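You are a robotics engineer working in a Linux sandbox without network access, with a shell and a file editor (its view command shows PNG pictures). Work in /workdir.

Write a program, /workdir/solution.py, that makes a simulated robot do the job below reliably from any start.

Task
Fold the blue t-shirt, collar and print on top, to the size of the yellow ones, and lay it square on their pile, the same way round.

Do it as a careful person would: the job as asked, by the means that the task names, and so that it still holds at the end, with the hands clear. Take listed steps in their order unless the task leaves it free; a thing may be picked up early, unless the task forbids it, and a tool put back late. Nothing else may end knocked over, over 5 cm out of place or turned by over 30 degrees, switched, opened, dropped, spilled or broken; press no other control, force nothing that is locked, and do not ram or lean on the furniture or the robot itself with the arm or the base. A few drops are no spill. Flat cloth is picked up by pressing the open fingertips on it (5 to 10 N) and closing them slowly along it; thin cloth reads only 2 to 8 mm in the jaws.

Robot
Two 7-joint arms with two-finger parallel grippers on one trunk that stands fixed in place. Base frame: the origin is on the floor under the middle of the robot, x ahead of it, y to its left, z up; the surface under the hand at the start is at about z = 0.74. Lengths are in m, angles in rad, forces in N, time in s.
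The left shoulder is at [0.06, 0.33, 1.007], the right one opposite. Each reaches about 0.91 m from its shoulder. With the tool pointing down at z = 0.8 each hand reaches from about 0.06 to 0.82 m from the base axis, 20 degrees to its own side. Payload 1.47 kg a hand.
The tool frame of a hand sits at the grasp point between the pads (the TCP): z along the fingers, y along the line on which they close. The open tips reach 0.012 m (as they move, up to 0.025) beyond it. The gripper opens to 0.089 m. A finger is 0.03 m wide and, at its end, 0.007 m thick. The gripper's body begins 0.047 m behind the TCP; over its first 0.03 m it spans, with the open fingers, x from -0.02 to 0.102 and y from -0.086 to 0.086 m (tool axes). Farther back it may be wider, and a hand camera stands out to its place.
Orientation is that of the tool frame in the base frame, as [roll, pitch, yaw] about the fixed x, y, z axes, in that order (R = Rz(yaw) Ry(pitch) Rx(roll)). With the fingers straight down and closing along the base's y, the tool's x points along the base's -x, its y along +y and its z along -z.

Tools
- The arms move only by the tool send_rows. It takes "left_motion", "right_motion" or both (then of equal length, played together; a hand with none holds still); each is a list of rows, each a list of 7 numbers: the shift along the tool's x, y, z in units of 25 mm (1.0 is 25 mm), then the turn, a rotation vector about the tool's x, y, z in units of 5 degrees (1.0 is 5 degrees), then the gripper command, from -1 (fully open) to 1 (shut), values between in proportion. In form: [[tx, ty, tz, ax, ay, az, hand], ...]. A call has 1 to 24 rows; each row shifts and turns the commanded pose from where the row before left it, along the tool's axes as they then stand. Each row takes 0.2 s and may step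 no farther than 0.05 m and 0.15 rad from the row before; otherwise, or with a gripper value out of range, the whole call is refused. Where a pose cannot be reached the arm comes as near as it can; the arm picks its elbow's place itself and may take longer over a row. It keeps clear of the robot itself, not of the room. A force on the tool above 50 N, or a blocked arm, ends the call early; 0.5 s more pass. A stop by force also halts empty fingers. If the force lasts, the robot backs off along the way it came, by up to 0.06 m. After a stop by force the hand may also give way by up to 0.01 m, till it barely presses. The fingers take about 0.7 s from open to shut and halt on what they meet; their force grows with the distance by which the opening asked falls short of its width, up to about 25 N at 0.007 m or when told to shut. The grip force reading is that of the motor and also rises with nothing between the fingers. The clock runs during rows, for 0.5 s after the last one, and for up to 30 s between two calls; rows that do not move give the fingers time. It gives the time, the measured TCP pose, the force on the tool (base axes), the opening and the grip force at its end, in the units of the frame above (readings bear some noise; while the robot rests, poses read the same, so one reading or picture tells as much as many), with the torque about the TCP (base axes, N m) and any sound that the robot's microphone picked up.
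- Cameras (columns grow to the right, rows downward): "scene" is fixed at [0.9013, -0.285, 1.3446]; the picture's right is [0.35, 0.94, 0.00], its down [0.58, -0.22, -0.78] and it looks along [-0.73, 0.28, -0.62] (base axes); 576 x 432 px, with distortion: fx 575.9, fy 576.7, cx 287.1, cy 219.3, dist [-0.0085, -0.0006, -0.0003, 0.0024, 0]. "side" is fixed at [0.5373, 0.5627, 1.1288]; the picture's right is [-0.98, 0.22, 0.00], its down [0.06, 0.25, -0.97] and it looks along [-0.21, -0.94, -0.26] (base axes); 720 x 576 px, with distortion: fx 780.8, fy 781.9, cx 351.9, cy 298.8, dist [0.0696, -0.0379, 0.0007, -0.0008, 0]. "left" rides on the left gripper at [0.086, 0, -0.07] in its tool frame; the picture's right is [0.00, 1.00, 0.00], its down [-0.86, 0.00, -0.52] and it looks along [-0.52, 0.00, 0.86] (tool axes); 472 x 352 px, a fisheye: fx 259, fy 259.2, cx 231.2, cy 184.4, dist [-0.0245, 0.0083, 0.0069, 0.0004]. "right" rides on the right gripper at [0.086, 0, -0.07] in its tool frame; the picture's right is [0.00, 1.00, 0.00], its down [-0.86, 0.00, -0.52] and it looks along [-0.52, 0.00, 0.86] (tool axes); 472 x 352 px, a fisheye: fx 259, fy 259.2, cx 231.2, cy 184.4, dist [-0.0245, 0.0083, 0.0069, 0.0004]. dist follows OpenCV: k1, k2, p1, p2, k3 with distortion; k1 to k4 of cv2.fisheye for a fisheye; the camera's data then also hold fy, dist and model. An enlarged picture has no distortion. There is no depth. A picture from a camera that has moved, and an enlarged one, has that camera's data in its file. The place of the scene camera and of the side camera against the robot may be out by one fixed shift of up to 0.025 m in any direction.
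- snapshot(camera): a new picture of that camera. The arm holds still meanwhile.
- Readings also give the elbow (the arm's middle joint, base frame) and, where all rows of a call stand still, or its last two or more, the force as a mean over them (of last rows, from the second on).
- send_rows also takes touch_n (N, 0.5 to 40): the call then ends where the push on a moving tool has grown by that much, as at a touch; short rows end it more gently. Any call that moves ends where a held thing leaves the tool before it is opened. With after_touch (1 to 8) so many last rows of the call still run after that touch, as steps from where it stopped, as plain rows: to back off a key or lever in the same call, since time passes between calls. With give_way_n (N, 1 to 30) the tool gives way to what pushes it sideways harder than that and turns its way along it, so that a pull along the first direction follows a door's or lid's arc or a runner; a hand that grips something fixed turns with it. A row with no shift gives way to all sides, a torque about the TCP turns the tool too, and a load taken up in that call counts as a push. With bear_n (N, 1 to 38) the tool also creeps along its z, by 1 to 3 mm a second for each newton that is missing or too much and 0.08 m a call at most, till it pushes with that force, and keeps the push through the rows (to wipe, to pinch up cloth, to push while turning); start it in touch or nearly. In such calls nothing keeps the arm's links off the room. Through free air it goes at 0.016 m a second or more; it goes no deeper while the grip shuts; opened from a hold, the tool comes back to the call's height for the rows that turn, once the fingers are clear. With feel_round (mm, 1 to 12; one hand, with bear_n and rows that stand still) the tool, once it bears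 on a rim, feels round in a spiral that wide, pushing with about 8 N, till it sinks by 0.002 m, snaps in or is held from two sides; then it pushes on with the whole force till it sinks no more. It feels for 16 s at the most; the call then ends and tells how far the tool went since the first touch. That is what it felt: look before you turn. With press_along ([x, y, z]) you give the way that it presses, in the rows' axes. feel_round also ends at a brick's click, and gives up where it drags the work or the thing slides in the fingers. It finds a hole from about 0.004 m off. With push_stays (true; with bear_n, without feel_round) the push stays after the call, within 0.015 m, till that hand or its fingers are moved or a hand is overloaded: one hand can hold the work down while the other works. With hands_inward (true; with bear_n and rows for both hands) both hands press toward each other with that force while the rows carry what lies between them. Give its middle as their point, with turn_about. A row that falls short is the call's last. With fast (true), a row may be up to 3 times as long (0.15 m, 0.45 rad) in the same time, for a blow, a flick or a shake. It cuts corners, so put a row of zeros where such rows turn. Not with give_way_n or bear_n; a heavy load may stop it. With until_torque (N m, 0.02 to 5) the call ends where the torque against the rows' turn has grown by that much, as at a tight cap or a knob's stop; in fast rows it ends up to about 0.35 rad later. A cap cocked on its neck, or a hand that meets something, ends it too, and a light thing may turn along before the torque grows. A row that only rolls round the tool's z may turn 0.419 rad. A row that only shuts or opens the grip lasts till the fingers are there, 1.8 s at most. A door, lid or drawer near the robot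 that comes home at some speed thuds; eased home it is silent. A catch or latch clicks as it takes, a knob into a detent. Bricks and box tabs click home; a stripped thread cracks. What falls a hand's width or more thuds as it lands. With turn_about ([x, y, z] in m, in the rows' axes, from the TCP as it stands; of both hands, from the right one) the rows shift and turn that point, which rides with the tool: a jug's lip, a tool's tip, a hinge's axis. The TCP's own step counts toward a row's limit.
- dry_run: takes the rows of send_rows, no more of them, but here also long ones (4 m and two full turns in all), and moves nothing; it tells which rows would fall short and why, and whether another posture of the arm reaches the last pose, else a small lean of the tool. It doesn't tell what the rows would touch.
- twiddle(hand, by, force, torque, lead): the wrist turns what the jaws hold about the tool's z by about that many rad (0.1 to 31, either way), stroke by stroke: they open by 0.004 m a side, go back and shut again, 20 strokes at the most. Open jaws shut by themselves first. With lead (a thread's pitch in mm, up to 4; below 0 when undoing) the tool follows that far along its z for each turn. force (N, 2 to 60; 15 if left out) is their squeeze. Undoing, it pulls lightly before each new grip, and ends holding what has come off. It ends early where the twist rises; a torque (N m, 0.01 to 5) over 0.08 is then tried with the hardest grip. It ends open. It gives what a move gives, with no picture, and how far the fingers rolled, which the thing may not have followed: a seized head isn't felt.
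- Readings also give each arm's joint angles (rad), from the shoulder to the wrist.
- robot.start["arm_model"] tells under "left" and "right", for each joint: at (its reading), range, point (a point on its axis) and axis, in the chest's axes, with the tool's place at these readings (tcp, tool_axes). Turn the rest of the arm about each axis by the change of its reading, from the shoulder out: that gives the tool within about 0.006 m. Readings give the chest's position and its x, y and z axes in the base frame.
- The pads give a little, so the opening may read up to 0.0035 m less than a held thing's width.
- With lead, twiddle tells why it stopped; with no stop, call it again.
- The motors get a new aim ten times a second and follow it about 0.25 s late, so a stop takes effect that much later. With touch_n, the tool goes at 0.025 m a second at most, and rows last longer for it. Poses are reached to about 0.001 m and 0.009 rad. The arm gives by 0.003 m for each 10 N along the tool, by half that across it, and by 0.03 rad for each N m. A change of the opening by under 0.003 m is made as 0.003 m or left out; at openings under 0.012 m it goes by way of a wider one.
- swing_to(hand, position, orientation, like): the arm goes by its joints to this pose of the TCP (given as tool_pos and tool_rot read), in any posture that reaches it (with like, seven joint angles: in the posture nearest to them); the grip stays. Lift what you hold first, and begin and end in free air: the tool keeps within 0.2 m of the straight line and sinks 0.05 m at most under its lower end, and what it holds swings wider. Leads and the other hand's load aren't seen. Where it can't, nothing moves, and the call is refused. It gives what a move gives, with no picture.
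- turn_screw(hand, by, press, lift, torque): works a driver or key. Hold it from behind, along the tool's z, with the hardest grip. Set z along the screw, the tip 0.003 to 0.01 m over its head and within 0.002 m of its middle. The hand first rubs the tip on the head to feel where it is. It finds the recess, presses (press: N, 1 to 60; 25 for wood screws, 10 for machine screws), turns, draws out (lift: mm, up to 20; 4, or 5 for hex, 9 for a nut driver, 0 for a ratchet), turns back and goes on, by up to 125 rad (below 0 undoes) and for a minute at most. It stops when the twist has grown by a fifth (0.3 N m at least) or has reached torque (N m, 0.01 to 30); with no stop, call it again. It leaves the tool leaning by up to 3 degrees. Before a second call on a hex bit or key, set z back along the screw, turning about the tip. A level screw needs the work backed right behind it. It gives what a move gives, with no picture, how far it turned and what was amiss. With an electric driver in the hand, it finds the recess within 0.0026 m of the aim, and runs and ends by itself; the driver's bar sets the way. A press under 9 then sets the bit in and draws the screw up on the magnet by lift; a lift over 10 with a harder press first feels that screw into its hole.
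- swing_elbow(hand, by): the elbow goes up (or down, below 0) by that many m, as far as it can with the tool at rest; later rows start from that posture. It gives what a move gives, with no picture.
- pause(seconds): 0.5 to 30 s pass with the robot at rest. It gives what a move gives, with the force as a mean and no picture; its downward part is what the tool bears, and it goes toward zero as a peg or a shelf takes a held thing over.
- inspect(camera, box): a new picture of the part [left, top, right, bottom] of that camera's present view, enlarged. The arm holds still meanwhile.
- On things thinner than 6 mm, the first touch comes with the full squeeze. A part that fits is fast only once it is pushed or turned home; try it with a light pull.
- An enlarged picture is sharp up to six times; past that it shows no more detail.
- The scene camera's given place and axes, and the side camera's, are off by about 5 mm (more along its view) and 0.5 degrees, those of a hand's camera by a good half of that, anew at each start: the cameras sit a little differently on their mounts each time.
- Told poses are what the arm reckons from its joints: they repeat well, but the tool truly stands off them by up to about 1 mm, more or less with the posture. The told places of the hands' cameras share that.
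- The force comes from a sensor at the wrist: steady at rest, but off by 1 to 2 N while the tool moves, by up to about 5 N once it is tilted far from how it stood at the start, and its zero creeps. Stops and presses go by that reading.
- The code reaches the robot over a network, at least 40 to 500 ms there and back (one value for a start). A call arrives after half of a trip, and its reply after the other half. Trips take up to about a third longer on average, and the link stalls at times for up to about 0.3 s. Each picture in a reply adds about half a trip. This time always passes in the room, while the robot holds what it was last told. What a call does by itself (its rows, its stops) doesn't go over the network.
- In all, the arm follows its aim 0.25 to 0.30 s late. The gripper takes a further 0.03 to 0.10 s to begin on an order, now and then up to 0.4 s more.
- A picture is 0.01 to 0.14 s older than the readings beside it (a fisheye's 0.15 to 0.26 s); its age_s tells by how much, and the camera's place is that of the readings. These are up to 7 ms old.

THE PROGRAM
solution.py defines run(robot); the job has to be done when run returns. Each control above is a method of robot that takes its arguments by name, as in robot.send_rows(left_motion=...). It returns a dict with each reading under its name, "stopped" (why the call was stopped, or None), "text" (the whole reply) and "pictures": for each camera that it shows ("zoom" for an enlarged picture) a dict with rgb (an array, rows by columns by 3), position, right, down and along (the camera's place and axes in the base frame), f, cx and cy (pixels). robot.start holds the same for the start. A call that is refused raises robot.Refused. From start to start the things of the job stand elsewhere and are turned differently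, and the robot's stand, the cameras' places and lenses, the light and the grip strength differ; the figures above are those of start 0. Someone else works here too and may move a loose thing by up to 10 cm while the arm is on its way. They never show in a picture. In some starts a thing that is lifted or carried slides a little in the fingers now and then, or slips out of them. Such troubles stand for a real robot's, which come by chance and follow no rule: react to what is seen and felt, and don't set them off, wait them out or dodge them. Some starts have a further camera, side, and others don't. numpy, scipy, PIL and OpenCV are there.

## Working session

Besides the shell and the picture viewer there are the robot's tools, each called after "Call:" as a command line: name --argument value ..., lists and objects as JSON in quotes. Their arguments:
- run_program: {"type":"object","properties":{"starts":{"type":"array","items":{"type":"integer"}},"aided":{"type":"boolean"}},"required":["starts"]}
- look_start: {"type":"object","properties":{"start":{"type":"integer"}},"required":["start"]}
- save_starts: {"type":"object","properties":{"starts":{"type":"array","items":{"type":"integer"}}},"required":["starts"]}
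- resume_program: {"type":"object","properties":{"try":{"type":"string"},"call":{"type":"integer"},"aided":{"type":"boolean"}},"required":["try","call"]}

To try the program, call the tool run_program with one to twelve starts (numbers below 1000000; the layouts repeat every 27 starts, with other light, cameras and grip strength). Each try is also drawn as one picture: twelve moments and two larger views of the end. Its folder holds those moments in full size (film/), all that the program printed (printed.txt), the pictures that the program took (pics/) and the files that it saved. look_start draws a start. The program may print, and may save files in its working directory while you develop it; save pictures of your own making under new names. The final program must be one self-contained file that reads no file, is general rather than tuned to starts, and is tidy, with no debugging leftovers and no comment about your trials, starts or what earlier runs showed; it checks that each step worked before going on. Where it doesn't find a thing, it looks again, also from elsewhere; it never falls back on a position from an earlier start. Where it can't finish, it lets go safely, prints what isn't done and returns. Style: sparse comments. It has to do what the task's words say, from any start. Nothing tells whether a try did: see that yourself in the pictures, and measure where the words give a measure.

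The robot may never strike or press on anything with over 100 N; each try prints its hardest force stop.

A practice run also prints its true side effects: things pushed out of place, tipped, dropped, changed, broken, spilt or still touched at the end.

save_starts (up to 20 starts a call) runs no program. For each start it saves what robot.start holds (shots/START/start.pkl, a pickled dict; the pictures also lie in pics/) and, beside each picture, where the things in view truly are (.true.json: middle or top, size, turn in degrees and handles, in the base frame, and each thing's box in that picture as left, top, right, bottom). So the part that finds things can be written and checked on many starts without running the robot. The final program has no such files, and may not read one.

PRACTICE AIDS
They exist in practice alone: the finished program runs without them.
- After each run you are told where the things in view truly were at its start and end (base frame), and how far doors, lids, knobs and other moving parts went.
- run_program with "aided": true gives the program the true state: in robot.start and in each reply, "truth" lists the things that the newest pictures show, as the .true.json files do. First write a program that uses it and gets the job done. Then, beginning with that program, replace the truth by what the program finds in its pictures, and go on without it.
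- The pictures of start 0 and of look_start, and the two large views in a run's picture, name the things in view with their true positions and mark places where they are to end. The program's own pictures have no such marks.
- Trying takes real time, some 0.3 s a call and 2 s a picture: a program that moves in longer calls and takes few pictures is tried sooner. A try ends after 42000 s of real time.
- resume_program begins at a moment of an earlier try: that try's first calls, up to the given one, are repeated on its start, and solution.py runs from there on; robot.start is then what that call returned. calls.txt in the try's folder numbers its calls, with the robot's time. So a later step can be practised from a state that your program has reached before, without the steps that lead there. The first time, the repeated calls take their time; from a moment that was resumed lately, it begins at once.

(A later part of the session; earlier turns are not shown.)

```bash
cd /workdir && cat src/base.py src/act.py
```

```text
"""Folds the blue t-shirt and lays it on the pile of yellow ones.

The hands' cameras find the pile and the shirt. The shirt is drawn out by its sleeves, laid on its face by
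the hem, folded in from both sides and then in half, and at last hung by its fold and laid on the pile.
"""
from contextlib import suppress
from itertools import permutations

import cv2
import numpy as np
from scipy import ndimage
from scipy.spatial.transform import Rotation

HANDS = ('left', 'right')
OTHER = {'left': 'right', 'right': 'left'}
SIDE = {'left': 1, 'right': -1}
SHOULDER = {h: np.array([0.06, 0.33 * SIDE[h], 1.007]) for h in HANDS}
HOME = {h: np.array([0.3, 0.47 * SIDE[h], 1.15]) for h in HANDS}
TIP = 0.025          # shut fingertips beyond the TCP
FULL = 0.089         # widest opening
WRIST_REACH = 0.638  # shoulder to wrist, with a margin
TABLE_Z = 0.74
CELL = 0.002
MAP_LOW, MAP_SHAPE = np.array([0.1, -0.9]), (480, 900)

# The flat shirt, measured from the middle of its collar end: toward the hem, and to one side.
LENGTH, HEM, MOTIF = 0.435, 0.316, 0.139
COLLAR = [(0.008, 0.0), (0.005, 0.025), (0.0, 0.048), (0.010, 0.062), (0.019, 0.078)]
FLANK = [(0.04, 0.127), (0.12, 0.24), (0.19, 0.2), (0.18, 0.16), (LENGTH, HEM / 2)]
HANGING = np.array([-0.005, 0.012])  # what hanging adds to its folded length and width
EASE = 0.021                         # how far a side fold eases outward after it is made
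CHOOSY_UNTIL, TRY_UNTIL = 1100.0, 1900.0  # by the robot's clock


class Trouble(Exception):
    """A step did not work."""


def unit(v):
    v = np.asarray(v, float)
    return v / (np.linalg.norm(v) + 1e-12)


def heading(angle):
    return np.array([np.cos(angle), np.sin(angle)])


def angle_of(v):
    return float(np.arctan2(v[1], v[0]))


def perp(v):
    return np.array([-v[1], v[0]])


def wrap(angle, period=2 * np.pi):
    return (angle + period / 2) % period - period / 2


def at(xy, height):
    return np.array([xy[0], xy[1], TABLE_Z + height])


def dist(p, q):
    return float(np.linalg.norm(np.asarray(p) - np.asarray(q)))


# ---------------------------------------------------------------- arms

def tool_axes(yaw, lean):
    """Fingers down and turned by yaw, then tipped so that they point toward the level vector lean (rad)."""
    tipped = Rotation.from_rotvec([lean[1], -lean[0], 0.0]) * Rotation.from_rotvec([0.0, 0.0, yaw])
    return tipped.as_matrix() @ np.diag([-1.0, 1.0, -1.0])


def azimuth(hand, p):
    return angle_of(np.asarray(p)[:2] - SHOULDER[hand][:2])


def arm_length(hand, xy):
    return np.linalg.norm(np.asarray(xy) - SHOULDER[hand][:2], axis=-1)


def no_farther(hand, xy, reach):
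    return np.asarray(xy) - max(arm_length(hand, xy) - reach, 0.0) * heading(azimuth(hand, xy))


def wrist_span(hand, tip, lean):
    tilt = np.linalg.norm(lean)
    z = np.array([*(unit(lean) * np.sin(tilt)), -np.cos(tilt)])
    back = tip - 0.272 * z - SHOULDER[hand]
    along = back @ z
    return float(np.hypot(along, np.linalg.norm(back - along * z) - 0.076))


def lean_to_reach(hand, tip, lean=(0.0, 0.0), way=None):
    """That lean, with the least added along way (away from the shoulder by default) that brings tip within reach."""
    out = heading(azimuth(hand, tip))
    way = out if way is None else way * np.sign(way @ out)
    best = None
    for more in np.arange(0.0, 1.3, 0.025):
        tried = np.asarray(lean, float) + more * way
        span = wrist_span(hand, tip, tried)
        if best is not None and span > best[0]:
            break
        best = span, tried
        if span <= WRIST_REACH:
            break
    return best[1]


def yaw_range(hand, p):
    return sorted(azimuth(hand, p) + SIDE[hand] * np.array([0.3, 5.85]))


class Pose:
    """Where the fingertips are, how the hand is turned and how wide it is open; None keeps or derives a value."""

    def __init__(self, tip=None, yaw=None, lean=None, width=None):
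        self.tip, self.yaw, self.lean, self.width = tip, yaw, lean, width

    def after(self, hand, before):
        tip = before.tip if self.tip is None else np.asarray(self.tip, float)
        yaw = np.clip(before.yaw if self.yaw is None else self.yaw, *yaw_range(hand, tip))
        lean = self.lean
        if lean is None:
            lean = before.lean if self.tip is None else (0.0, 0.0)
        return Pose(tip, yaw, lean_to_reach(hand, tip, lean), before.width if self.width is None else self.width)

    def toward(self, other, t):
        return Pose(*(a + t * (b - a) for a, b in zip(vars(self).values(), vars(other).values())))

    def apart(self, other):
        return dist(self.tip, other.tip) + 0.05 * (abs(self.yaw - other.yaw) + dist(self.lean, other.lean))

    def frame(self):
        axes = tool_axes(self.yaw, self.lean)
        return self.tip - TIP * axes[:, 2], axes


def row_between(a, b):
    (p, r), (q, s) = a.frame(), b.frame()
    turn = Rotation.from_matrix(r.T @ s).as_rotvec()
    grip = np.clip(1 - 2 * b.width / FULL, -1, 1)
    return [float(v) for v in (*(r.T @ (q - p) / 0.025), *(turn / np.radians(5)), grip)]


def body_of(hand, pose):
    """Balls (centres, radii) that cover the hand and its arm."""
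    _, axes = pose.frame()
    y = pose.width / 2
    pairs = [(y, -0.012, 0.014), (y + 0.008, -0.04, 0.022), (y + 0.018, -0.075, 0.026),
             (0.02, -0.115, 0.042), (0.05, -0.19, 0.02)]
    balls = np.array([(0, s * b[0], *b[1:]) for b in pairs for s in (-1, 1)]
                     + [(0.086, 0, -0.098, 0.028), (0.05, 0, -0.125, 0.02), (-0.04, 0, -0.14, 0.028),
                        (0, 0, -0.165, 0.055), (0, 0, -0.22, 0.06), (0, 0, -0.272, 0.06)])
    centres = pose.tip + balls[:, :3] @ axes.T
    shoulder, z = SHOULDER[hand], axes[:, 2]
    back = shoulder - centres[-1]
    wrist = centres[-1] + 0.076 * unit(back - (back @ z) * z)
    span, way = min(dist(wrist, shoulder), 0.648), unit(wrist - shoulder)
    along = (span ** 2 + 0.298 ** 2 - 0.351 ** 2) / (2 * span)
    elbow = shoulder + along * way + np.sqrt(max(0.298 ** 2 - along ** 2, 0)) * unit([0, 0, 1] - way[2] * way)
    return np.vstack([centres, np.linspace(wrist, elbow, 5)]), np.r_[balls[:, 3], np.linspace(0.065, 0.11, 5)]


def gap_between(poses):
    (a, ra), (b, rb) = (body_of(h, poses[h]) for h in HANDS)
    return float((np.linalg.norm(a[:, None] - b, axis=-1) - ra[:, None] - rb).min())


def plan(now, ways, step=0.048, turn=0.14):
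    """The poses of both hands, row by row, through their equally long ways, and the row that ends each leg."""
    path, ends = [now], []
    for goals in zip(*ways.values()):
        last = path[-1]
        goals = {h: g.after(h, last[h]) for h, g in zip(ways, goals)}
        count = 1
        for h, g in goals.items():
            tipping, turning = dist(g.lean, last[h].lean), abs(g.yaw - last[h].yaw)
            count = max(count, (dist(g.tip, last[h].tip) + TIP * tipping) / step,
                        (np.hypot(turning, tipping) + 0.3 * min(turning, tipping)) / turn)
        count = int(np.ceil(count))
        path += [{h: p.toward(goals.get(h, p), k / count) for h, p in last.items()} for k in range(1, count + 1)]
        ends.append(len(path) - 1)
    return path, ends


def keeps_clear(path, margin=0.0):
    return min(map(gap_between, path[1:])) > min(margin, gap_between(path[0]) - 0.003)


def can_take(hand, pose):
    centres, radii = body_of(hand, pose)
    over_table = (centres[4:, 2] - radii[4:]).min() > TABLE_Z + 0.005
    return over_table and wrist_span(hand, pose.tip, pose.lean) < WRIST_REACH + 0.005


def feasible(ways, margin=0.01):
    """Whether the hands can go on along these ways from their first poses."""
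    parked = {h: Pose(HOME[h] + [0, 0.25 * SIDE[h], 0], SIDE[h] * np.pi, np.zeros(2), 0.0) for h in HANDS}
    path = plan(parked, {h: way[:1] for h, way in ways.items()})[0][-1:]
    path = plan(path[0], ways)[0]
    return all(gap_between(poses) > margin and all(can_take(h, poses[h]) for h in ways) for poses in path)


class Arms:
    def __init__(self, robot):
        self.robot = robot
        self.last = robot.start
        self.asked = {h: self.opening(h) if self.opening(h) > 0.025 else 0.0 for h in HANDS}

    def call(self, name, **args):
        try:
            reply = getattr(self.robot, name)(**args)
        except self.robot.Refused as refusal:
            raise Trouble(f'{name} was refused: {refusal}')
        if 'left_tool_pos' in reply:
            self.last = reply
        return reply

    def clock(self):
        return self.last['clock']

    def opening(self, hand):
        return self.last[hand + '_width']

    def holds(self, hand):
        return self.asked[hand] < 0.001 and self.opening(hand) > 0.0005

    def pose(self, hand):
        axes = Rotation.from_euler('xyz', self.last[hand + '_tool_rot']).as_matrix()
        z = axes[:, 2]
        tip = np.array(self.last[hand + '_tool_pos']) + TIP * z
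        lean = unit(z[:2]) * np.arccos(np.clip(-z[2], -1, 1))
        rest = Rotation.from_rotvec([-lean[1], lean[0], 0.0]).as_matrix() @ axes
        near = azimuth(hand, tip) + SIDE[hand] * (np.pi + self.last[hand + '_joint angles'][6])
        return Pose(tip, near + wrap(angle_of(-rest[:, 0]) - near), lean, self.asked[hand])

    def poses(self):
        return {h: self.pose(h) for h in HANDS}

    def send(self, rows, **options):
        reply = self.call('send_rows', **{h + '_motion': r for h, r in rows.items()}, **options)
        for h, r in rows.items():
            self.asked[h] = (1 - r[-1][6]) * FULL / 2
        return reply.get('stopped')

    def jaws(self, hands, widths, **options):
        return self.send({h: [[0.0] * 6 + [float(1 - 2 * w / FULL)] for w in widths] for h in hands}, **options)

    def move(self, ways, step=0.048, turn=0.14, **options):
        """ways: for each hand an equally long list of poses. Where a row falls short, it goes on from there."""
        for _ in range(4):
            path, ends = plan(self.poses(), ways, step, turn)
            if not keeps_clear(path):
                raise Trouble('the arms would meet')
            for first in range(0, len(path) - 1, 24):
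                part = path[first:first + 25]
                stopped = self.send({h: [row_between(a[h], b[h]) for a, b in zip(part, part[1:])] for h in ways}, **options)
                if stopped and 'touch_n' in options and 'left the tool' not in stopped:
                    return
                if stopped:
                    raise Trouble(stopped)
                now = self.poses()
                misses = [max(now[h].apart(poses[h]) for h in ways) for poses in part]
                if misses[-1] > 0.02:
                    break
            else:
                return
            passed = min(np.searchsorted(ends, first + np.argmin(misses) + 1, 'right'), len(ends) - 1)
            ways = {h: [path[k][h] for k in ends[passed:]] for h in ways}
        raise Trouble('a hand did not get to its place')

    def swing(self, hand, pose):
        """Goes to the pose by the joints, with the elbow over the arm, where they have most room."""
        out, (position, axes) = azimuth(hand, pose.tip), pose.frame()
        like = [-SIDE[hand] * out, 0.0, 0.0, 1.7, 0.0, 1.6, SIDE[hand] * (pose.yaw - out) - np.pi]
        self.call('swing_to', hand=hand, position=position.tolist(), like=[float(q) for q in like],
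                  orientation=Rotation.from_matrix(axes).as_euler('xyz').tolist())

    def straighten(self, hand):
        pose = self.pose(hand)
        if abs(self.last[hand + '_joint angles'][0] + SIDE[hand] * azimuth(hand, pose.tip)) > 0.5:
            self.swing(hand, pose)


# ---------------------------------------------------------------- handling cloth

def yaw_for(hand, xy, closing, camera_side):
    """The yaw that closes the jaws along that direction, with the camera as near to that side as the wrist allows."""
    low, high = yaw_range(hand, xy)
    yaws = [angle_of(closing) + (k + 0.5) * np.pi for k in range(-4, 4)]
    return max((y for y in yaws if low + 0.15 < y < high - 0.15), key=lambda y: -heading(y) @ camera_side)


def nearer_hand(*points):
    return min(HANDS, key=lambda h: arm_length(h, points).max())


def travel(arms, goals):
    """Brings the empty hands to poses in free air, and a hand without a goal out of the way."""
    now, ends = arms.poses(), {}
    for h in HANDS:
        aside = SIDE[h] * goals[OTHER[h]].tip[1] + 0.55 if OTHER[h] in goals else 0.0
        ends[h] = goals.get(h, Pose([HOME[h][0], SIDE[h] * np.clip(aside, 0.47, 0.72), HOME[h][2]]))
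    close = dist(now['left'].tip, now['right'].tip) < 0.35
    up = {h: Pose([*no_farther(h, p.tip[:2] + [0, 0.06 * SIDE[h] * close], 0.78), max(p.tip[2], TABLE_Z + 0.16)])
          for h, p in now.items()}
    ways = {h: [up[h], ends[h]] for h in HANDS}
    if not keeps_clear(plan(now, ways)[0], 0.03):
        ways = {h: [up[h], Pose(HOME[h] + [0, 0.15 * SIDE[h], 0]), Pose(None, ends[h].yaw), ends[h]] for h in HANDS}
    arms.move(ways)


def lowest(pose):
    """How far the lowest corner of the fingers lies under the point between their tips."""
    axes = tool_axes(pose.yaw, pose.lean)
    return abs(axes[2, 0]) * 0.015 + abs(axes[2, 1]) * (pose.width / 2 + 0.006)


def level_grip(hand, grip):
    """The grip with the lean that it needs for reach, if possible such that both fingertips still touch."""
    sideways = heading(grip.yaw)
    way = sideways if abs(sideways @ heading(azimuth(hand, grip.tip))) > 0.8 else None
    lean = lean_to_reach(hand, at(grip.tip, 0.02), (0, 0) if grip.lean is None else grip.lean, way)
    return Pose(at(grip.tip, 0.02), grip.yaw, lean, grip.width)


def hovering(poses, floor):
    apart = 0.1 * (len(poses) - 1)
    return {h: Pose(at(p.tip[:2] + [0, apart * SIDE[h]], floor + 0.18), p.yaw, p.lean, p.width) for h, p in poses.items()}


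def within_reach(grips):
    poses = {h: level_grip(h, g) for h, g in grips.items()}
    above = hovering(poses, 0.0)
    ways = {h: [above[h], Pose(at(p.tip, 0.08), None, p.lean), p] for h, p in poses.items()}
    return all(np.linalg.norm(p.lean) < 0.5 for p in poses.values()) and feasible(ways, 0.005)


def end_grips(mask, ends, inset, heaped):
    """Grips on two ends, left one first, with the hands tipped apart where they are close."""
    line, grips = unit(ends[0] - ends[1]), {}
    for h, p in zip(HANDS, ends):
        tip = p + inset * (-SIDE[h] * line if heaped else inward(mask, p))
        grips[h] = Pose(tip, yaw_for(h, p, perp(line), SIDE[h] * line), np.zeros(2), 0.04)
    while gap_between({h: level_grip(h, g) for h, g in grips.items()}) < 0.012 and np.linalg.norm(grips['left'].lean) < 0.4:
        for h, g in grips.items():
            g.lean = g.lean - 0.05 * SIDE[h] * line
    return grips


def hem_grips(mask, hem, inset):
    points, grips = places(mask), {}
    points = points[hem.local(points)[:, 0] < 0.1]
    for h in HANDS:
        out = unit(SIDE[h] * np.sign(hem.v[1]) * hem.v - hem.u)
        yaw = SIDE[h] * 1.3 + wrap(angle_of(perp(out)) - SIDE[h] * 1.3, np.pi)
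        grips[h] = Pose(extreme(points, out) - inset * out, yaw, None, 0.034)
    return grips


def check_hold(arms, hands):
    if not all(map(arms.holds, hands)):
        raise Trouble('the shirt slipped out of the fingers')


def stretch(arms, widest, force):
    """Draws the hands apart until the cloth is taut; gives their distance with it just so."""
    tips = {h: arms.pose(h).tip for h in HANDS}
    middle, line = (tips['left'] + tips['right']) / 2, unit(tips['left'] - tips['right'])
    arms.move({h: [Pose(middle + SIDE[h] * line * widest / 2)] for h in HANDS}, step=0.008, touch_n=force)
    check_hold(arms, HANDS)
    return dist(arms.pose('left').tip, arms.pose('right').tip) - 0.006


def release(arms, hands, width=0.035, sweep=(0.0, 0.0)):
    """Opens the jaws, brushes on along sweep so that the pinched end falls flat, and rises."""
    sweep, ways = np.array([*sweep, 0.0]), {}
    steps = ((0, 0.002, 0.6 * width), (0, 0.004, width), (0.5, 0.005, width), (1, 0.008, width), (1.5, 0.12, width))
    for h in hands:
        p = arms.pose(h)
        ways[h] = [Pose(p.tip + k * sweep + [0, 0, z], None, p.lean, w) for k, z, w in steps]
    arms.move(ways)


def shake(arms, hands, way):
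    here = arms.poses()
    there = {h: Pose(p.tip + [*way, 0.0], p.yaw, p.lean, p.width) for h, p in here.items()}
    path = [here, there, there, here] * 4 + [here]
    arms.send({h: [row_between(a[h], b[h]) for a, b in zip(path, path[1:])] for h in hands}, fast=True)
    arms.call('pause', seconds=1.0)
    check_hold(arms, hands)


def arc(start, end, rise, last, count=6):
    """Points (level place, height) of a half ellipse that turns a flap over."""
    turns = np.arange(1, count + 1) / count * np.pi
    return [(start + (end - start) * (1 - np.cos(t)) / 2, 0.004 + rise * np.sin(t) + last * t / np.pi) for t in turns]


def level_pair(frame, stations, yaws=None):
    """Ways for both hands through stations (along the frame, height, distance between the hands)."""
    return {h: [Pose(at(frame.place([u, SIDE[h] * span / 2]), z), yaws and yaws[h]) for u, z, span in stations]
            for h in HANDS}


def carried(grips, start, stations):
    """Ways that keep the grips fixed in a frame that goes from start through stations (place, height, angle)."""
    ways = {h: [] for h in grips}
    for xy, z, angle, toe in stations:
        frame, turn = Frame(xy, angle), Frame((0, 0), angle - start.angle)
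        for h, g in grips.items():
            lean = turn.place(g.lean) - toe * SIDE[h] * frame.v * (len(grips) - 1)
            ways[h].append(Pose(at(frame.place(start.local(g.tip)), z), g.yaw + turn.angle, lean, 0.0))
    return ways


def drawn_in(ways, most):
    """The ways with the hands shifted alike, by no more than most, wherever one of them would be out of reach."""
    for poses in zip(*ways.values()):
        for h, p in zip(ways, poses):
            short = wrist_span(h, p.tip, lean_to_reach(h, p.tip, p.lean)) - WRIST_REACH
            shift = np.clip(short, 0, most) * np.array([*heading(azimuth(h, p.tip)), 0.0])
            for q in poses:
                q.tip = q.tip - shift
    return ways
```

```bash
cd /workdir && cat src/job.py
```

```text
# ---------------------------------------------------------------- the job

class Job:
    def __init__(self, robot):
        self.arms = Arms(robot)
        self.table = np.zeros(MAP_SHAPE, bool)
        self.pile = self.pile_height = self.room = None
        self.where, self.heaped = {}, True

    # -- looking

    def picture(self, hand, height):
        cam = self.arms.call('snapshot', camera=hand)['pictures'][hand]
        return Sight(cam, self.arms.pose(hand), height)

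    def look(self, xy, height=0.004, hand=None, lean=0.3):
        hand = hand or nearer_hand(xy)
        tip = [np.clip(xy[0], 0.35, 0.75) - 0.05, np.clip(xy[1], -0.65, 0.65), 1.16]
        travel(self.arms, {hand: Pose(tip, np.pi * SIDE[hand], (lean, 0), FULL)})
        for h in HANDS:
            self.arms.straighten(h)
        self.arms.call('pause', seconds=0.5)
        return self.picture(hand, height)

    def find(self, colour, height=0.004, hand=None):
        """A sight from right above the blue shirt or the yellow pile, and its mask."""
        spots = [self.where.get(colour), (0.55, 0.0), (0.55, -0.45), (0.55, 0.45), (0.35, 0.0), (0.75, 0.0)]
        for spot in spots:
            for _ in range(3 * (spot is not None)):
                sight = self.look(spot, height, hand)
                mask = biggest(getattr(sight, colour)() & self.table)
                if area(mask) < 0.01:
                    break
                points = places(mask)
                self.where[colour] = middle = (points.min(0) + points.max(0)) / 2
                if sight.shows_whole(mask) and dist(middle, spot) < 0.06:
                    return sight, mask
                spot = middle
            hand = None
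        raise Trouble(f'the {colour} cloth was not found')

    def survey(self):
        wood = np.zeros(MAP_SHAPE, bool)
        for y in (-0.3, 0.3):
            sight = self.look((0.5, y), 0.0, lean=0.42)
            wood |= sight.table()
            for colour in ('blue', 'yellow'):
                mask = biggest(getattr(sight, colour)() & hull_of(wood))
                if area(mask) > 0.01:
                    self.where[colour] = places(mask).mean(0)
        self.table = np.maximum.accumulate(hull_of(wood))
        self.measure_pile()

    def measure_pile(self, hand=None):
        sight, mask = self.find('yellow', self.pile_height or 0.03, hand)
        if self.pile_height is None:
            hand = nearer_hand(self.where['yellow'])
            second = self.look(self.where['yellow'] - [0, 0.16 * SIDE[hand]], sight.height, hand)
            self.pile_height = height_of_print([(sight, mask), (second, biggest(second.yellow() & self.table))]) + 0.006
        sight = sight.on_level(self.pile_height - 0.014)
        pile = Parcel(sight, hull_of(biggest(sight.yellow() & self.table)))
        if not pile.face_up:
            raise Trouble('the print on the pile was not found')
        self.pile = pile

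    def pile_moved(self, sight):
        sight = sight.on_level(self.pile_height - 0.006)
        return self.pile.follow(sight, biggest(sight.yellow() & self.table))

    def find_shirt(self, height=0.004, hand=None):
        sight, mask = self.find('blue', height, hand)
        floor = self.floor_at(self.where['blue'], 0.0)
        if floor:
            sight = sight.on_level(floor + height)
            mask = biggest(sight.blue() & self.table)
        return sight, mask

    def floor_at(self, xy, margin=0.03):
        return self.pile_height if (np.abs(self.pile.local(xy)) < self.pile.size / 2 + margin).all() else 0.0

    def room_for(self, outline, holds, ways):
        """The frame in which that outline lies on the table and clear of the pile, with the holds in reach."""
        free = np.minimum(depth_in(self.table) - 0.025, -depth_in(polygon(self.pile.corners())))
        outline = line_through(outline + outline[:1], 0.03)
        outline = np.vstack([outline, (outline + outline.mean(0)) / 2, outline.mean(0)])
        origins = np.stack(np.meshgrid(np.arange(0.55, 0.9, 0.01), np.arange(-0.5, 0.5, 0.01)), -1).reshape(-1, 2)
        angles, costs = np.radians(np.arange(-30, 31, 5)), []
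        for angle in angles:
            turned = Frame((0, 0), angle)
            clear = sample(free, origins[:, None] + turned.place(outline)).min(1)
            cost = ((0.045 - clear).clip(0) / 0.012) ** 2 + (angle / 0.25) ** 2 + (origins[:, 1] / 0.5) ** 2
            for hand, point, slack in holds:
                reach = arm_length(hand, origins + turned.place(point))
                cost += ((reach - 0.76).clip(0) / slack) ** 2 + ((reach - 0.6).clip(0) / 0.25) ** 2
            costs.append(cost)
        for k in np.argsort(costs, axis=None)[:300]:
            room = Frame(origins[k % len(origins)], angles[k // len(origins)])
            if feasible(ways(room), 0.02):
                self.room = room
                return room
        raise Trouble('there is no room to lay the shirt out')

    # -- gripping

    def pinch(self, grips, sight, mask, least=0.0012):
        """Presses the open fingertips on the cloth and closes them; lets go again unless every hand has cloth."""
        arms, poses = self.arms, {h: level_grip(h, g) for h, g in grips.items()}
        floor, low = (max(self.floor_at(g.tip, margin) for g in grips.values()) for margin in (0.03, -0.01))

        def over(*heights):
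            return {h: [Pose(at(p.tip, z + lowest(p)), None, p.lean) for z in heights] for h, p in poses.items()}

        travel(arms, hovering(poses, floor))
        arms.move(over(floor + 0.08, floor + 0.08))
        if any(has_moved(mask, self.picture(h, sight.height), p.tip[:2]) for h, p in poses.items()):
            return False
        arms.move(over(floor + 0.016, floor + 0.007))
        if low < floor:
            arms.move(over(low + 0.007), step=0.01, touch_n=6)
        width = max(p.width for p in poses.values())
        stopped = arms.jaws(grips, [width] * 4 + [width / 2, 0.0], bear_n=7)
        if not stopped and all(least < arms.opening(h) < 0.016 for h in grips):
            return True
        release(arms, grips, width)
        return False

    def put_down(self, held):
        room, arms = self.room, self.arms
        shift = room.place([-0.06, 0]) - np.mean([p.tip[:2] for p in held.values()], 0)
        ways = {}
        for h, p in arms.poses().items():
            ways[h] = [Pose(at(p.tip, max(p.tip[2] - TABLE_Z, 0.3)), None, p.lean)]
            if h in held:
                ways[h] += [Pose(at(p.tip[:2] + shift - k * room.u, z), None, p.lean) for k, z in ((0.2, 0.3), (0, 0.04))]
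            else:
                ways[h] += [Pose(HOME[h] + [0, 0.2 * SIDE[h], 0]), Pose()]
        arms.move(ways)
        self.where['blue'] = room.place([-0.15, 0])

    def let_go(self):
        """Lays whatever the hands hold on the free part of the table, opens them and takes them away."""
        held = {h: p for h, p in self.arms.poses().items() if self.arms.holds(h)}
        if held:
            with suppress(Trouble):
                self.put_down(held)
        with suppress(Trouble):
            self.arms.jaws(HANDS, [0.045] * 3)
            travel(self.arms, {})
        for h in HANDS:
            if self.arms.pose(h).tip[2] < HOME[h][2] - 0.03:
                with suppress(Trouble):
                    self.arms.swing(h, Pose(HOME[h], SIDE[h] * np.pi, np.zeros(2)))

    # -- the steps

    def room_for_ends(self):
        trail = [(-0.08, 0.22), (-0.27, 0.17)] if self.heaped else [(-0.22, 0.235), (-0.36, 0.17)]
        holds = [(h, (0, 0.21 * SIDE[h]), 0.03) for h in HANDS]
        return self.room_for(both_sides([(0.03, 0.23)] + trail), holds, self.laying_by_ends)

    def laying_by_ends(self, room, span=0.42):
        drop = 0.34 if self.heaped else 0.43
        return level_pair(room, [(-drop - 0.01, drop, span), (-0.05, 0.04, span), (0, 0.012, span)])

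    def lay_by_ends(self, grips, sight, mask):
        """Takes two ends of the shirt, draws them taut and lays it out; tells whether it got hold of them."""
        arms, room = self.arms, self.room_for_ends()
        if not self.pinch(grips, sight, mask):
            return False
        line = grips['left'].tip - grips['right'].tip
        span = np.linalg.norm(line) + 0.05 * self.heaped
        yaws = {h: g.yaw + room.angle + np.pi / 2 - angle_of(line) for h, g in grips.items()}
        ways = level_pair(room, [(-0.15, 0.26, span), (-0.23, 0.38 if self.heaped else 0.47, span)], yaws)
        arms.move({h: [Pose(at(g.tip, 0.08), None, g.lean)] + ways[h] for h, g in grips.items()})
        if not self.heaped:
            shake(arms, HANDS, -0.11 * room.u)
        arms.move(self.laying_by_ends(room, stretch(arms, 0.58, 3.5)), step=0.04)
        release(arms, HANDS, 0.04)
        self.where['blue'] = room.place([-0.12, 0])
        return True

    def lay_by_one_end(self, sight, mask, misses):
        """Hangs the shirt by one end and draws that end over to the other side, which also turns it round."""
        arms, room, parcel = self.arms, self.room_for_ends(), Parcel(sight, mask)
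        floor = self.floor_at(parcel.origin, 0.0)
        neck = parcel.place([-near_edge(parcel.local(parcel.points) * [-1, 1], 0.0), 0])
        end = min(farthest_apart(corners_of(mask, 0.0005)), key=lambda p: (self.floor_at(p, 0.02) != floor, p[0]))
        if lies_backward(sight, mask):
            cuffs = [extreme(parcel.points, np.array([0.0, s])) for s in (-1, 1)]
            end = max(cuffs, key=lambda p: (not self.floor_at(p, 0.02), abs(p[1] - parcel.points[:, 1].mean())))
        elif parcel.is_like(self.pile.size, 0.07, 0.75) and arm_length(nearer_hand(neck), neck) < 0.78 and misses < 3:
            end = neck
        way, side = inward(mask, end), 1 if end[1] < parcel.origin[1] else -1
        tip = end + (0.015 + 0.005 * (misses % 3) + 0.02 * (floor > 0)) * way
        line = room.place([[-0.15, side * v - 0.03] for v in (-0.24, 0.19, 0.24)])
        hand = nearer_hand(*line) if arm_length(nearer_hand(*line), tip) < 0.77 else nearer_hand(tip)
        if not self.pinch({hand: Pose(tip, yaw_for(hand, tip, way, heading(0.0)), None, 0.04)}, sight, mask):
            return False
        up = [(tip, floor + 0.1), (no_farther(hand, parcel.origin, 0.65), 0.54), (no_farther(hand, line[0], 0.68), 0.54)]
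        aside = Pose(HOME[OTHER[hand]] - [0, 0.25 * SIDE[hand], 0])
        arms.move({hand: [Pose(at(xy, z)) for xy, z in up], OTHER[hand]: [Pose(), aside, Pose()]})
        shake(arms, [hand], -0.11 * heading(azimuth(hand, line[0])))
        arms.move({hand: [Pose(at(no_farther(hand, xy, 0.78), z)) for xy, z in zip(line[1:], (0.04, 0.012))]}, step=0.04)
        release(arms, [hand], 0.04)
        self.where['blue'] = room.place([-0.15, 0])
        return True

    def lay_by_hem(self, grips, sight, mask):
        """Hangs the shirt by its hem, lays it face down and turns the corners in; tells whether it got hold of them."""
        arms = self.arms

        def yaws(room, degrees):
            return {h: room.angle + SIDE[h] * np.radians(degrees) for h in HANDS}

        def laying(room, span=0.3):
            stations = (-0.445, 0.46, 90), (-0.05, 0.04, 120), (0, 0.015, 135)
            legs = [level_pair(room, [(u, z, span)], yaws(room, yaw)) for u, z, yaw in stations]
            return {h: [leg[h][0] for leg in legs] for h in HANDS}

        outline = [(u - 0.39, v - 0.015) for u, v in both_sides(COLLAR[2:3] + FLANK)]
        holds = [(h, (0, 0.16 * SIDE[h]), 0.03) for h in HANDS] + [(h, (0, 0.03 * SIDE[h]), 0.07) for h in HANDS]
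        room = self.room_for(outline, holds, laying)
        if not self.pinch(grips, sight, mask):
            return False
        onward = unit(places(mask).mean(0) - np.mean([g.tip for g in grips.values()], 0))
        ways = level_pair(room, [(-0.22, 0.36, 0.28), (-0.22, 0.48, 0.28)], yaws(room, 90))
        arms.move({h: [Pose(at(g.tip + 0.04 * onward, 0.12))] + ways[h] for h, g in grips.items()})
        span = stretch(arms, HEM + 0.05, 2.5)
        ways = laying(room, span)
        arms.move({h: way[:1] for h, way in ways.items()}, step=0.025)
        arms.move({h: way[1:] for h, way in ways.items()}, step=0.04)
        self.where['blue'] = room.place([-0.18, 0])
        if abs(span - HEM) > 0.035:
            release(arms, HANDS)
            raise Trouble('the hem was not caught by its corners')
        for h in ('right', 'left'):
            s = SIDE[h]
            inward_arc = arc(arms.pose(h).tip[:2], room.place([0, s * 0.025]), 0.045, 0.008)
            way = [Pose(at(xy, z + 0.006), yaws(room, 150 + 15 * k)[h]) for k, (xy, z) in enumerate(inward_arc)]
            turned = feasible({h: way})
            if turned:
                arms.move({h: way}, step=0.03)
            release(arms, [h], 0.035, 0.012 * unit(room.u + (-s if turned else s) * room.v))
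            if h == 'right':
                arms.move({h: [Pose(at(room.place([-0.25, -0.45]), 0.35))]})
        return True

    def two_handed(self, sight, mask, lays, misses):
        """The ways, best first, in which both hands can lay the shirt out from where it lies."""
        if lies_backward(sight, mask) or self.floor_at(self.where['blue'], 0.0):
            return []
        hem = find_hem(mask)
        options = [(self.lay_by_hem, hem_grips(mask, hem, 0.008 + 0.004 * misses))] if hem else []
        for ends in pairs_of_ends(mask, self.room, lays) if lays < 6 else []:
            if dist(*ends) > (0.2 if self.heaped else 0.32):
                options.append((self.lay_by_ends, end_grips(mask, ends, 0.026 + 0.004 * misses, self.heaped)))
        return [(lay, grips) for lay, grips in options
                if within_reach(grips) and not any(self.floor_at(g.tip, 0.02) for g in grips.values())]

    def spread(self):
        """Lays the shirt out, as often as it takes, until it can be laid on its face by the hem."""
        lays = misses = 0
        for _ in range(12):
            sight, mask = self.find_shirt()
            self.pile_moved(sight)
            options = self.two_handed(sight, mask, lays, misses % 3)[misses // 3:]
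            lay, grips = options[0] if options else (None, None)
            if not (lay(grips, sight, mask) if lay else self.lay_by_one_end(sight, mask, misses)):
                misses += 1
                continue
            if lay == self.lay_by_hem:
                return
            lays, misses, self.heaped = lays + 1 if lay else 0, 0, False
        raise Trouble('the shirt could not be spread')

    def fold_sides(self):
        """Turns over whatever lies beyond the two fold lines, until a strip is left."""
        line, misses = self.pile.size[1] / 2 - EASE, 0
        for _ in range(10):
            sight, mask = self.find_shirt()
            shirt, miss = find_collar(mask, self.room.angle)
            local = shirt.local(places(mask))
            if area(sight.print_on(mask)) > 0.0004 or miss > 0.004 or abs(local[:, 0].max() - LENGTH) > 0.035:
                raise Trouble('the shirt does not lie flat on its face')
            flap = next_flap(local, line)
            if flap is None:
                return shirt, sight, mask
            s = np.sign(flap[1])
            start, end = shirt.place([flap - [0, s * (0.009 + 0.005 * misses)], landing(flap, local, line)])
            hand = nearer_hand(start, end)
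            if not self.pinch({hand: Pose(start, yaw_for(hand, start, shirt.v, shirt.u), None, 0.032)}, sight, mask):
                misses += 1
                continue
            misses = 0
            over = arc(start, end, 0.39 * dist(start, end), 0.014)
            self.arms.move({hand: [Pose(at(xy, z)) for xy, z in over]}, step=0.03)
            release(self.arms, [hand], 0.032, -s * shirt.v * 0.02)
        raise Trouble('the sides would not stay folded')

    def fold_in_half(self):
        """Carries the shoulders over to the hem, so that the chest comes on top."""
        for attempt in range(4):
            shirt, sight, mask = self.fold_sides()
            local = shirt.local(places(mask))
            low, high = np.percentile(local[local[:, 0] < 0.06, 1], [0.5, 99.5])
            grips = {}
            for h in HANDS:
                v = (low + high) / 2 + SIDE[h] * np.clip((high - low) / 2 - 0.018, 0.056, 0.066)
                tip = shirt.place([near_edge(local, v) + 0.015 + 0.005 * attempt, v])
                grips[h] = Pose(tip, shirt.angle + SIDE[h] * np.radians(250), -0.24 * SIDE[h] * shirt.v, 0.045)
            if self.pinch(grips, sight, mask, 0.0012 + 0.001 * (attempt < 2)):
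                break
        else:
            raise Trouble('the shoulders could not be pinched')
        start = Frame(np.mean([g.tip for g in grips.values()], 0), shirt.angle)
        run = 2 * (self.pile.size[0] - shirt.local(start.origin)[0]) - 0.017
        back = 0.0  # how far to draw the strip nearer first, so that the hem is within reach
        while back < 0.16 and max(arm_length(h, g.tip + (run - back) * shirt.u) for h, g in grips.items()) > 0.835:
            back += 0.01
        first, last = start.place([[-back, 0], [run - back, -0.007]])
        stations = [(first, 0.03)] * (back > 0) + arc(first, last, 0.4 * run, 0.024, 8)
        self.arms.move(carried(grips, start, [(xy, z, shirt.angle, 0.0) for xy, z in stations]), step=0.035)
        release(self.arms, HANDS, 0.045, 0.02 * shirt.u)
        self.where['blue'] = shirt.place([0.33 - back, 0])

    def onto_pile(self, parcel, grips):
        """Ways that hang the parcel over the far edge of the pile and lay it down from there."""
        start = Frame(np.mean([g.tip for g in grips.values()], 0), parcel.angle)
        u, v = parcel.local(start.origin)
        hang, angle = parcel.collar_end() - u, parcel.angle + wrap(self.pile.angle - parcel.angle)
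        middle = (parcel.collar_end() - parcel.size[0] / 2) / 2 - 0.013
        floor, top, toe = self.floor_at(parcel.origin, 0.0), self.pile_height, 0.28
        lift = [(start.place([k, 0]), z, start.angle, toe * t) for k, z, t in
                ((0, floor + 0.04, 0), (0.05, floor + 0.15, 0.8), (0.12, top + hang + 0.04, 1))]
        lay = [(self.pile.place([u - middle + k, v - 0.005]), top + z, angle, toe * t) for k, z, t in
               ((hang + 0.015, hang + 0.035, 1), (hang + 0.012, hang, 1), (hang - 0.03, hang - 0.02, 1),
                (0.03, 0.04, 0.3), (0, 0.011, 0))]
        return drawn_in(carried(grips, start, lift + lay), 0.025)

    def carry_over(self, parcel, sight, mask, misses):
        """Hangs the folded shirt by its fold and lays it on the pile, collar first; tells whether it got hold of it."""
        arms, hand = self.arms, nearer_hand(self.pile.origin)
        local = parcel.local(parcel.points)
        low, high = np.percentile(local[local[:, 0] < -0.06, 1], [0.5, 99.5])

        def edge(side, inset):
            v = (low + high) / 2 + side * max((high - low) / 2 - 0.06, 0.056)
            return parcel.place([near_edge(local, v) + inset + 0.004 * misses, v])

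        def follow_way(legs, step):
            arms.move({h: way[legs] for h, way in self.onto_pile(parcel, grips).items()}, step=step)

        grips = {h: Pose(edge(s, 0.008), parcel.angle + s * np.radians(255), -0.24 * s * parcel.v, 0.05)
                 for h, s in SIDE.items()}
        if not feasible(self.onto_pile(parcel, grips)):
            grips = {hand: Pose(edge(0, 0.012), yaw_for(hand, parcel.origin, parcel.u, SIDE[hand] * parcel.v), (0, 0), 0.05)}
        if not self.pinch(grips, sight, mask, 0.0012 + 0.0033 * (misses < 2)):
            return False
        follow_way(slice(4), 0.03)
        for _ in range(3):
            check_hold(arms, grips)
            if not self.pile_moved(self.picture(hand, self.pile_height)):
                break
            follow_way(slice(3, 4), 0.03)
        follow_way(slice(4, None), 0.025)
        release(arms, grips, 0.05, -0.006 * self.pile.u)
        self.where['blue'] = self.where['yellow'] = self.pile.origin
        return True

    def stack(self):
        """Lays the folded shirt on the pile, and once more where it does not lie square."""
        eye = nearer_hand(self.pile.origin, self.where['blue'])
        self.measure_pile(eye)
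        choosy, misses = self.arms.clock() < CHOOSY_UNTIL, 0
        slack = 0.022 if choosy else 0.025
        for _ in range(6):
            sight, mask = self.find_shirt(0.014, eye)
            parcel = Parcel(sight, mask)
            if self.floor_at(parcel.origin, 0.0):
                neat = parcel.is_like(self.pile.size, slack, 0.84 if choosy else 0.8) and parcel.sticking_out() < 0.015
            else:
                neat = parcel.is_like(self.pile.size - HANGING, *((0.026, 0.82) if choosy else (0.05, 0.75)))
            if not neat or (choosy and parcel.off_middle() > 0.016):
                raise Trouble('the shirt is not folded square to the size of the others')
            if parcel.lies_on(self.pile, slack):
                return
            misses = 0 if self.carry_over(parcel, sight, mask, misses) else misses + 1
        raise Trouble('the shirt does not lie square on the pile')

    def do(self):
        if self.pile is None:
            self.survey()
        self.spread()
        self.fold_in_half()
        self.stack()


def run(robot):
    job = Job(robot)
    for attempt in range(1, 11):
        try:
            job.do()
            print('The blue t-shirt lies folded on the pile.')
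            return
        except Trouble as trouble:
            print(f'Attempt {attempt} failed: {trouble}.')
        finally:
            job.let_go()
        if job.arms.clock() > TRY_UNTIL:
            break
        job.heaped = job.room is None
    print('Not done: the blue t-shirt does not lie neatly folded on the pile.')
```

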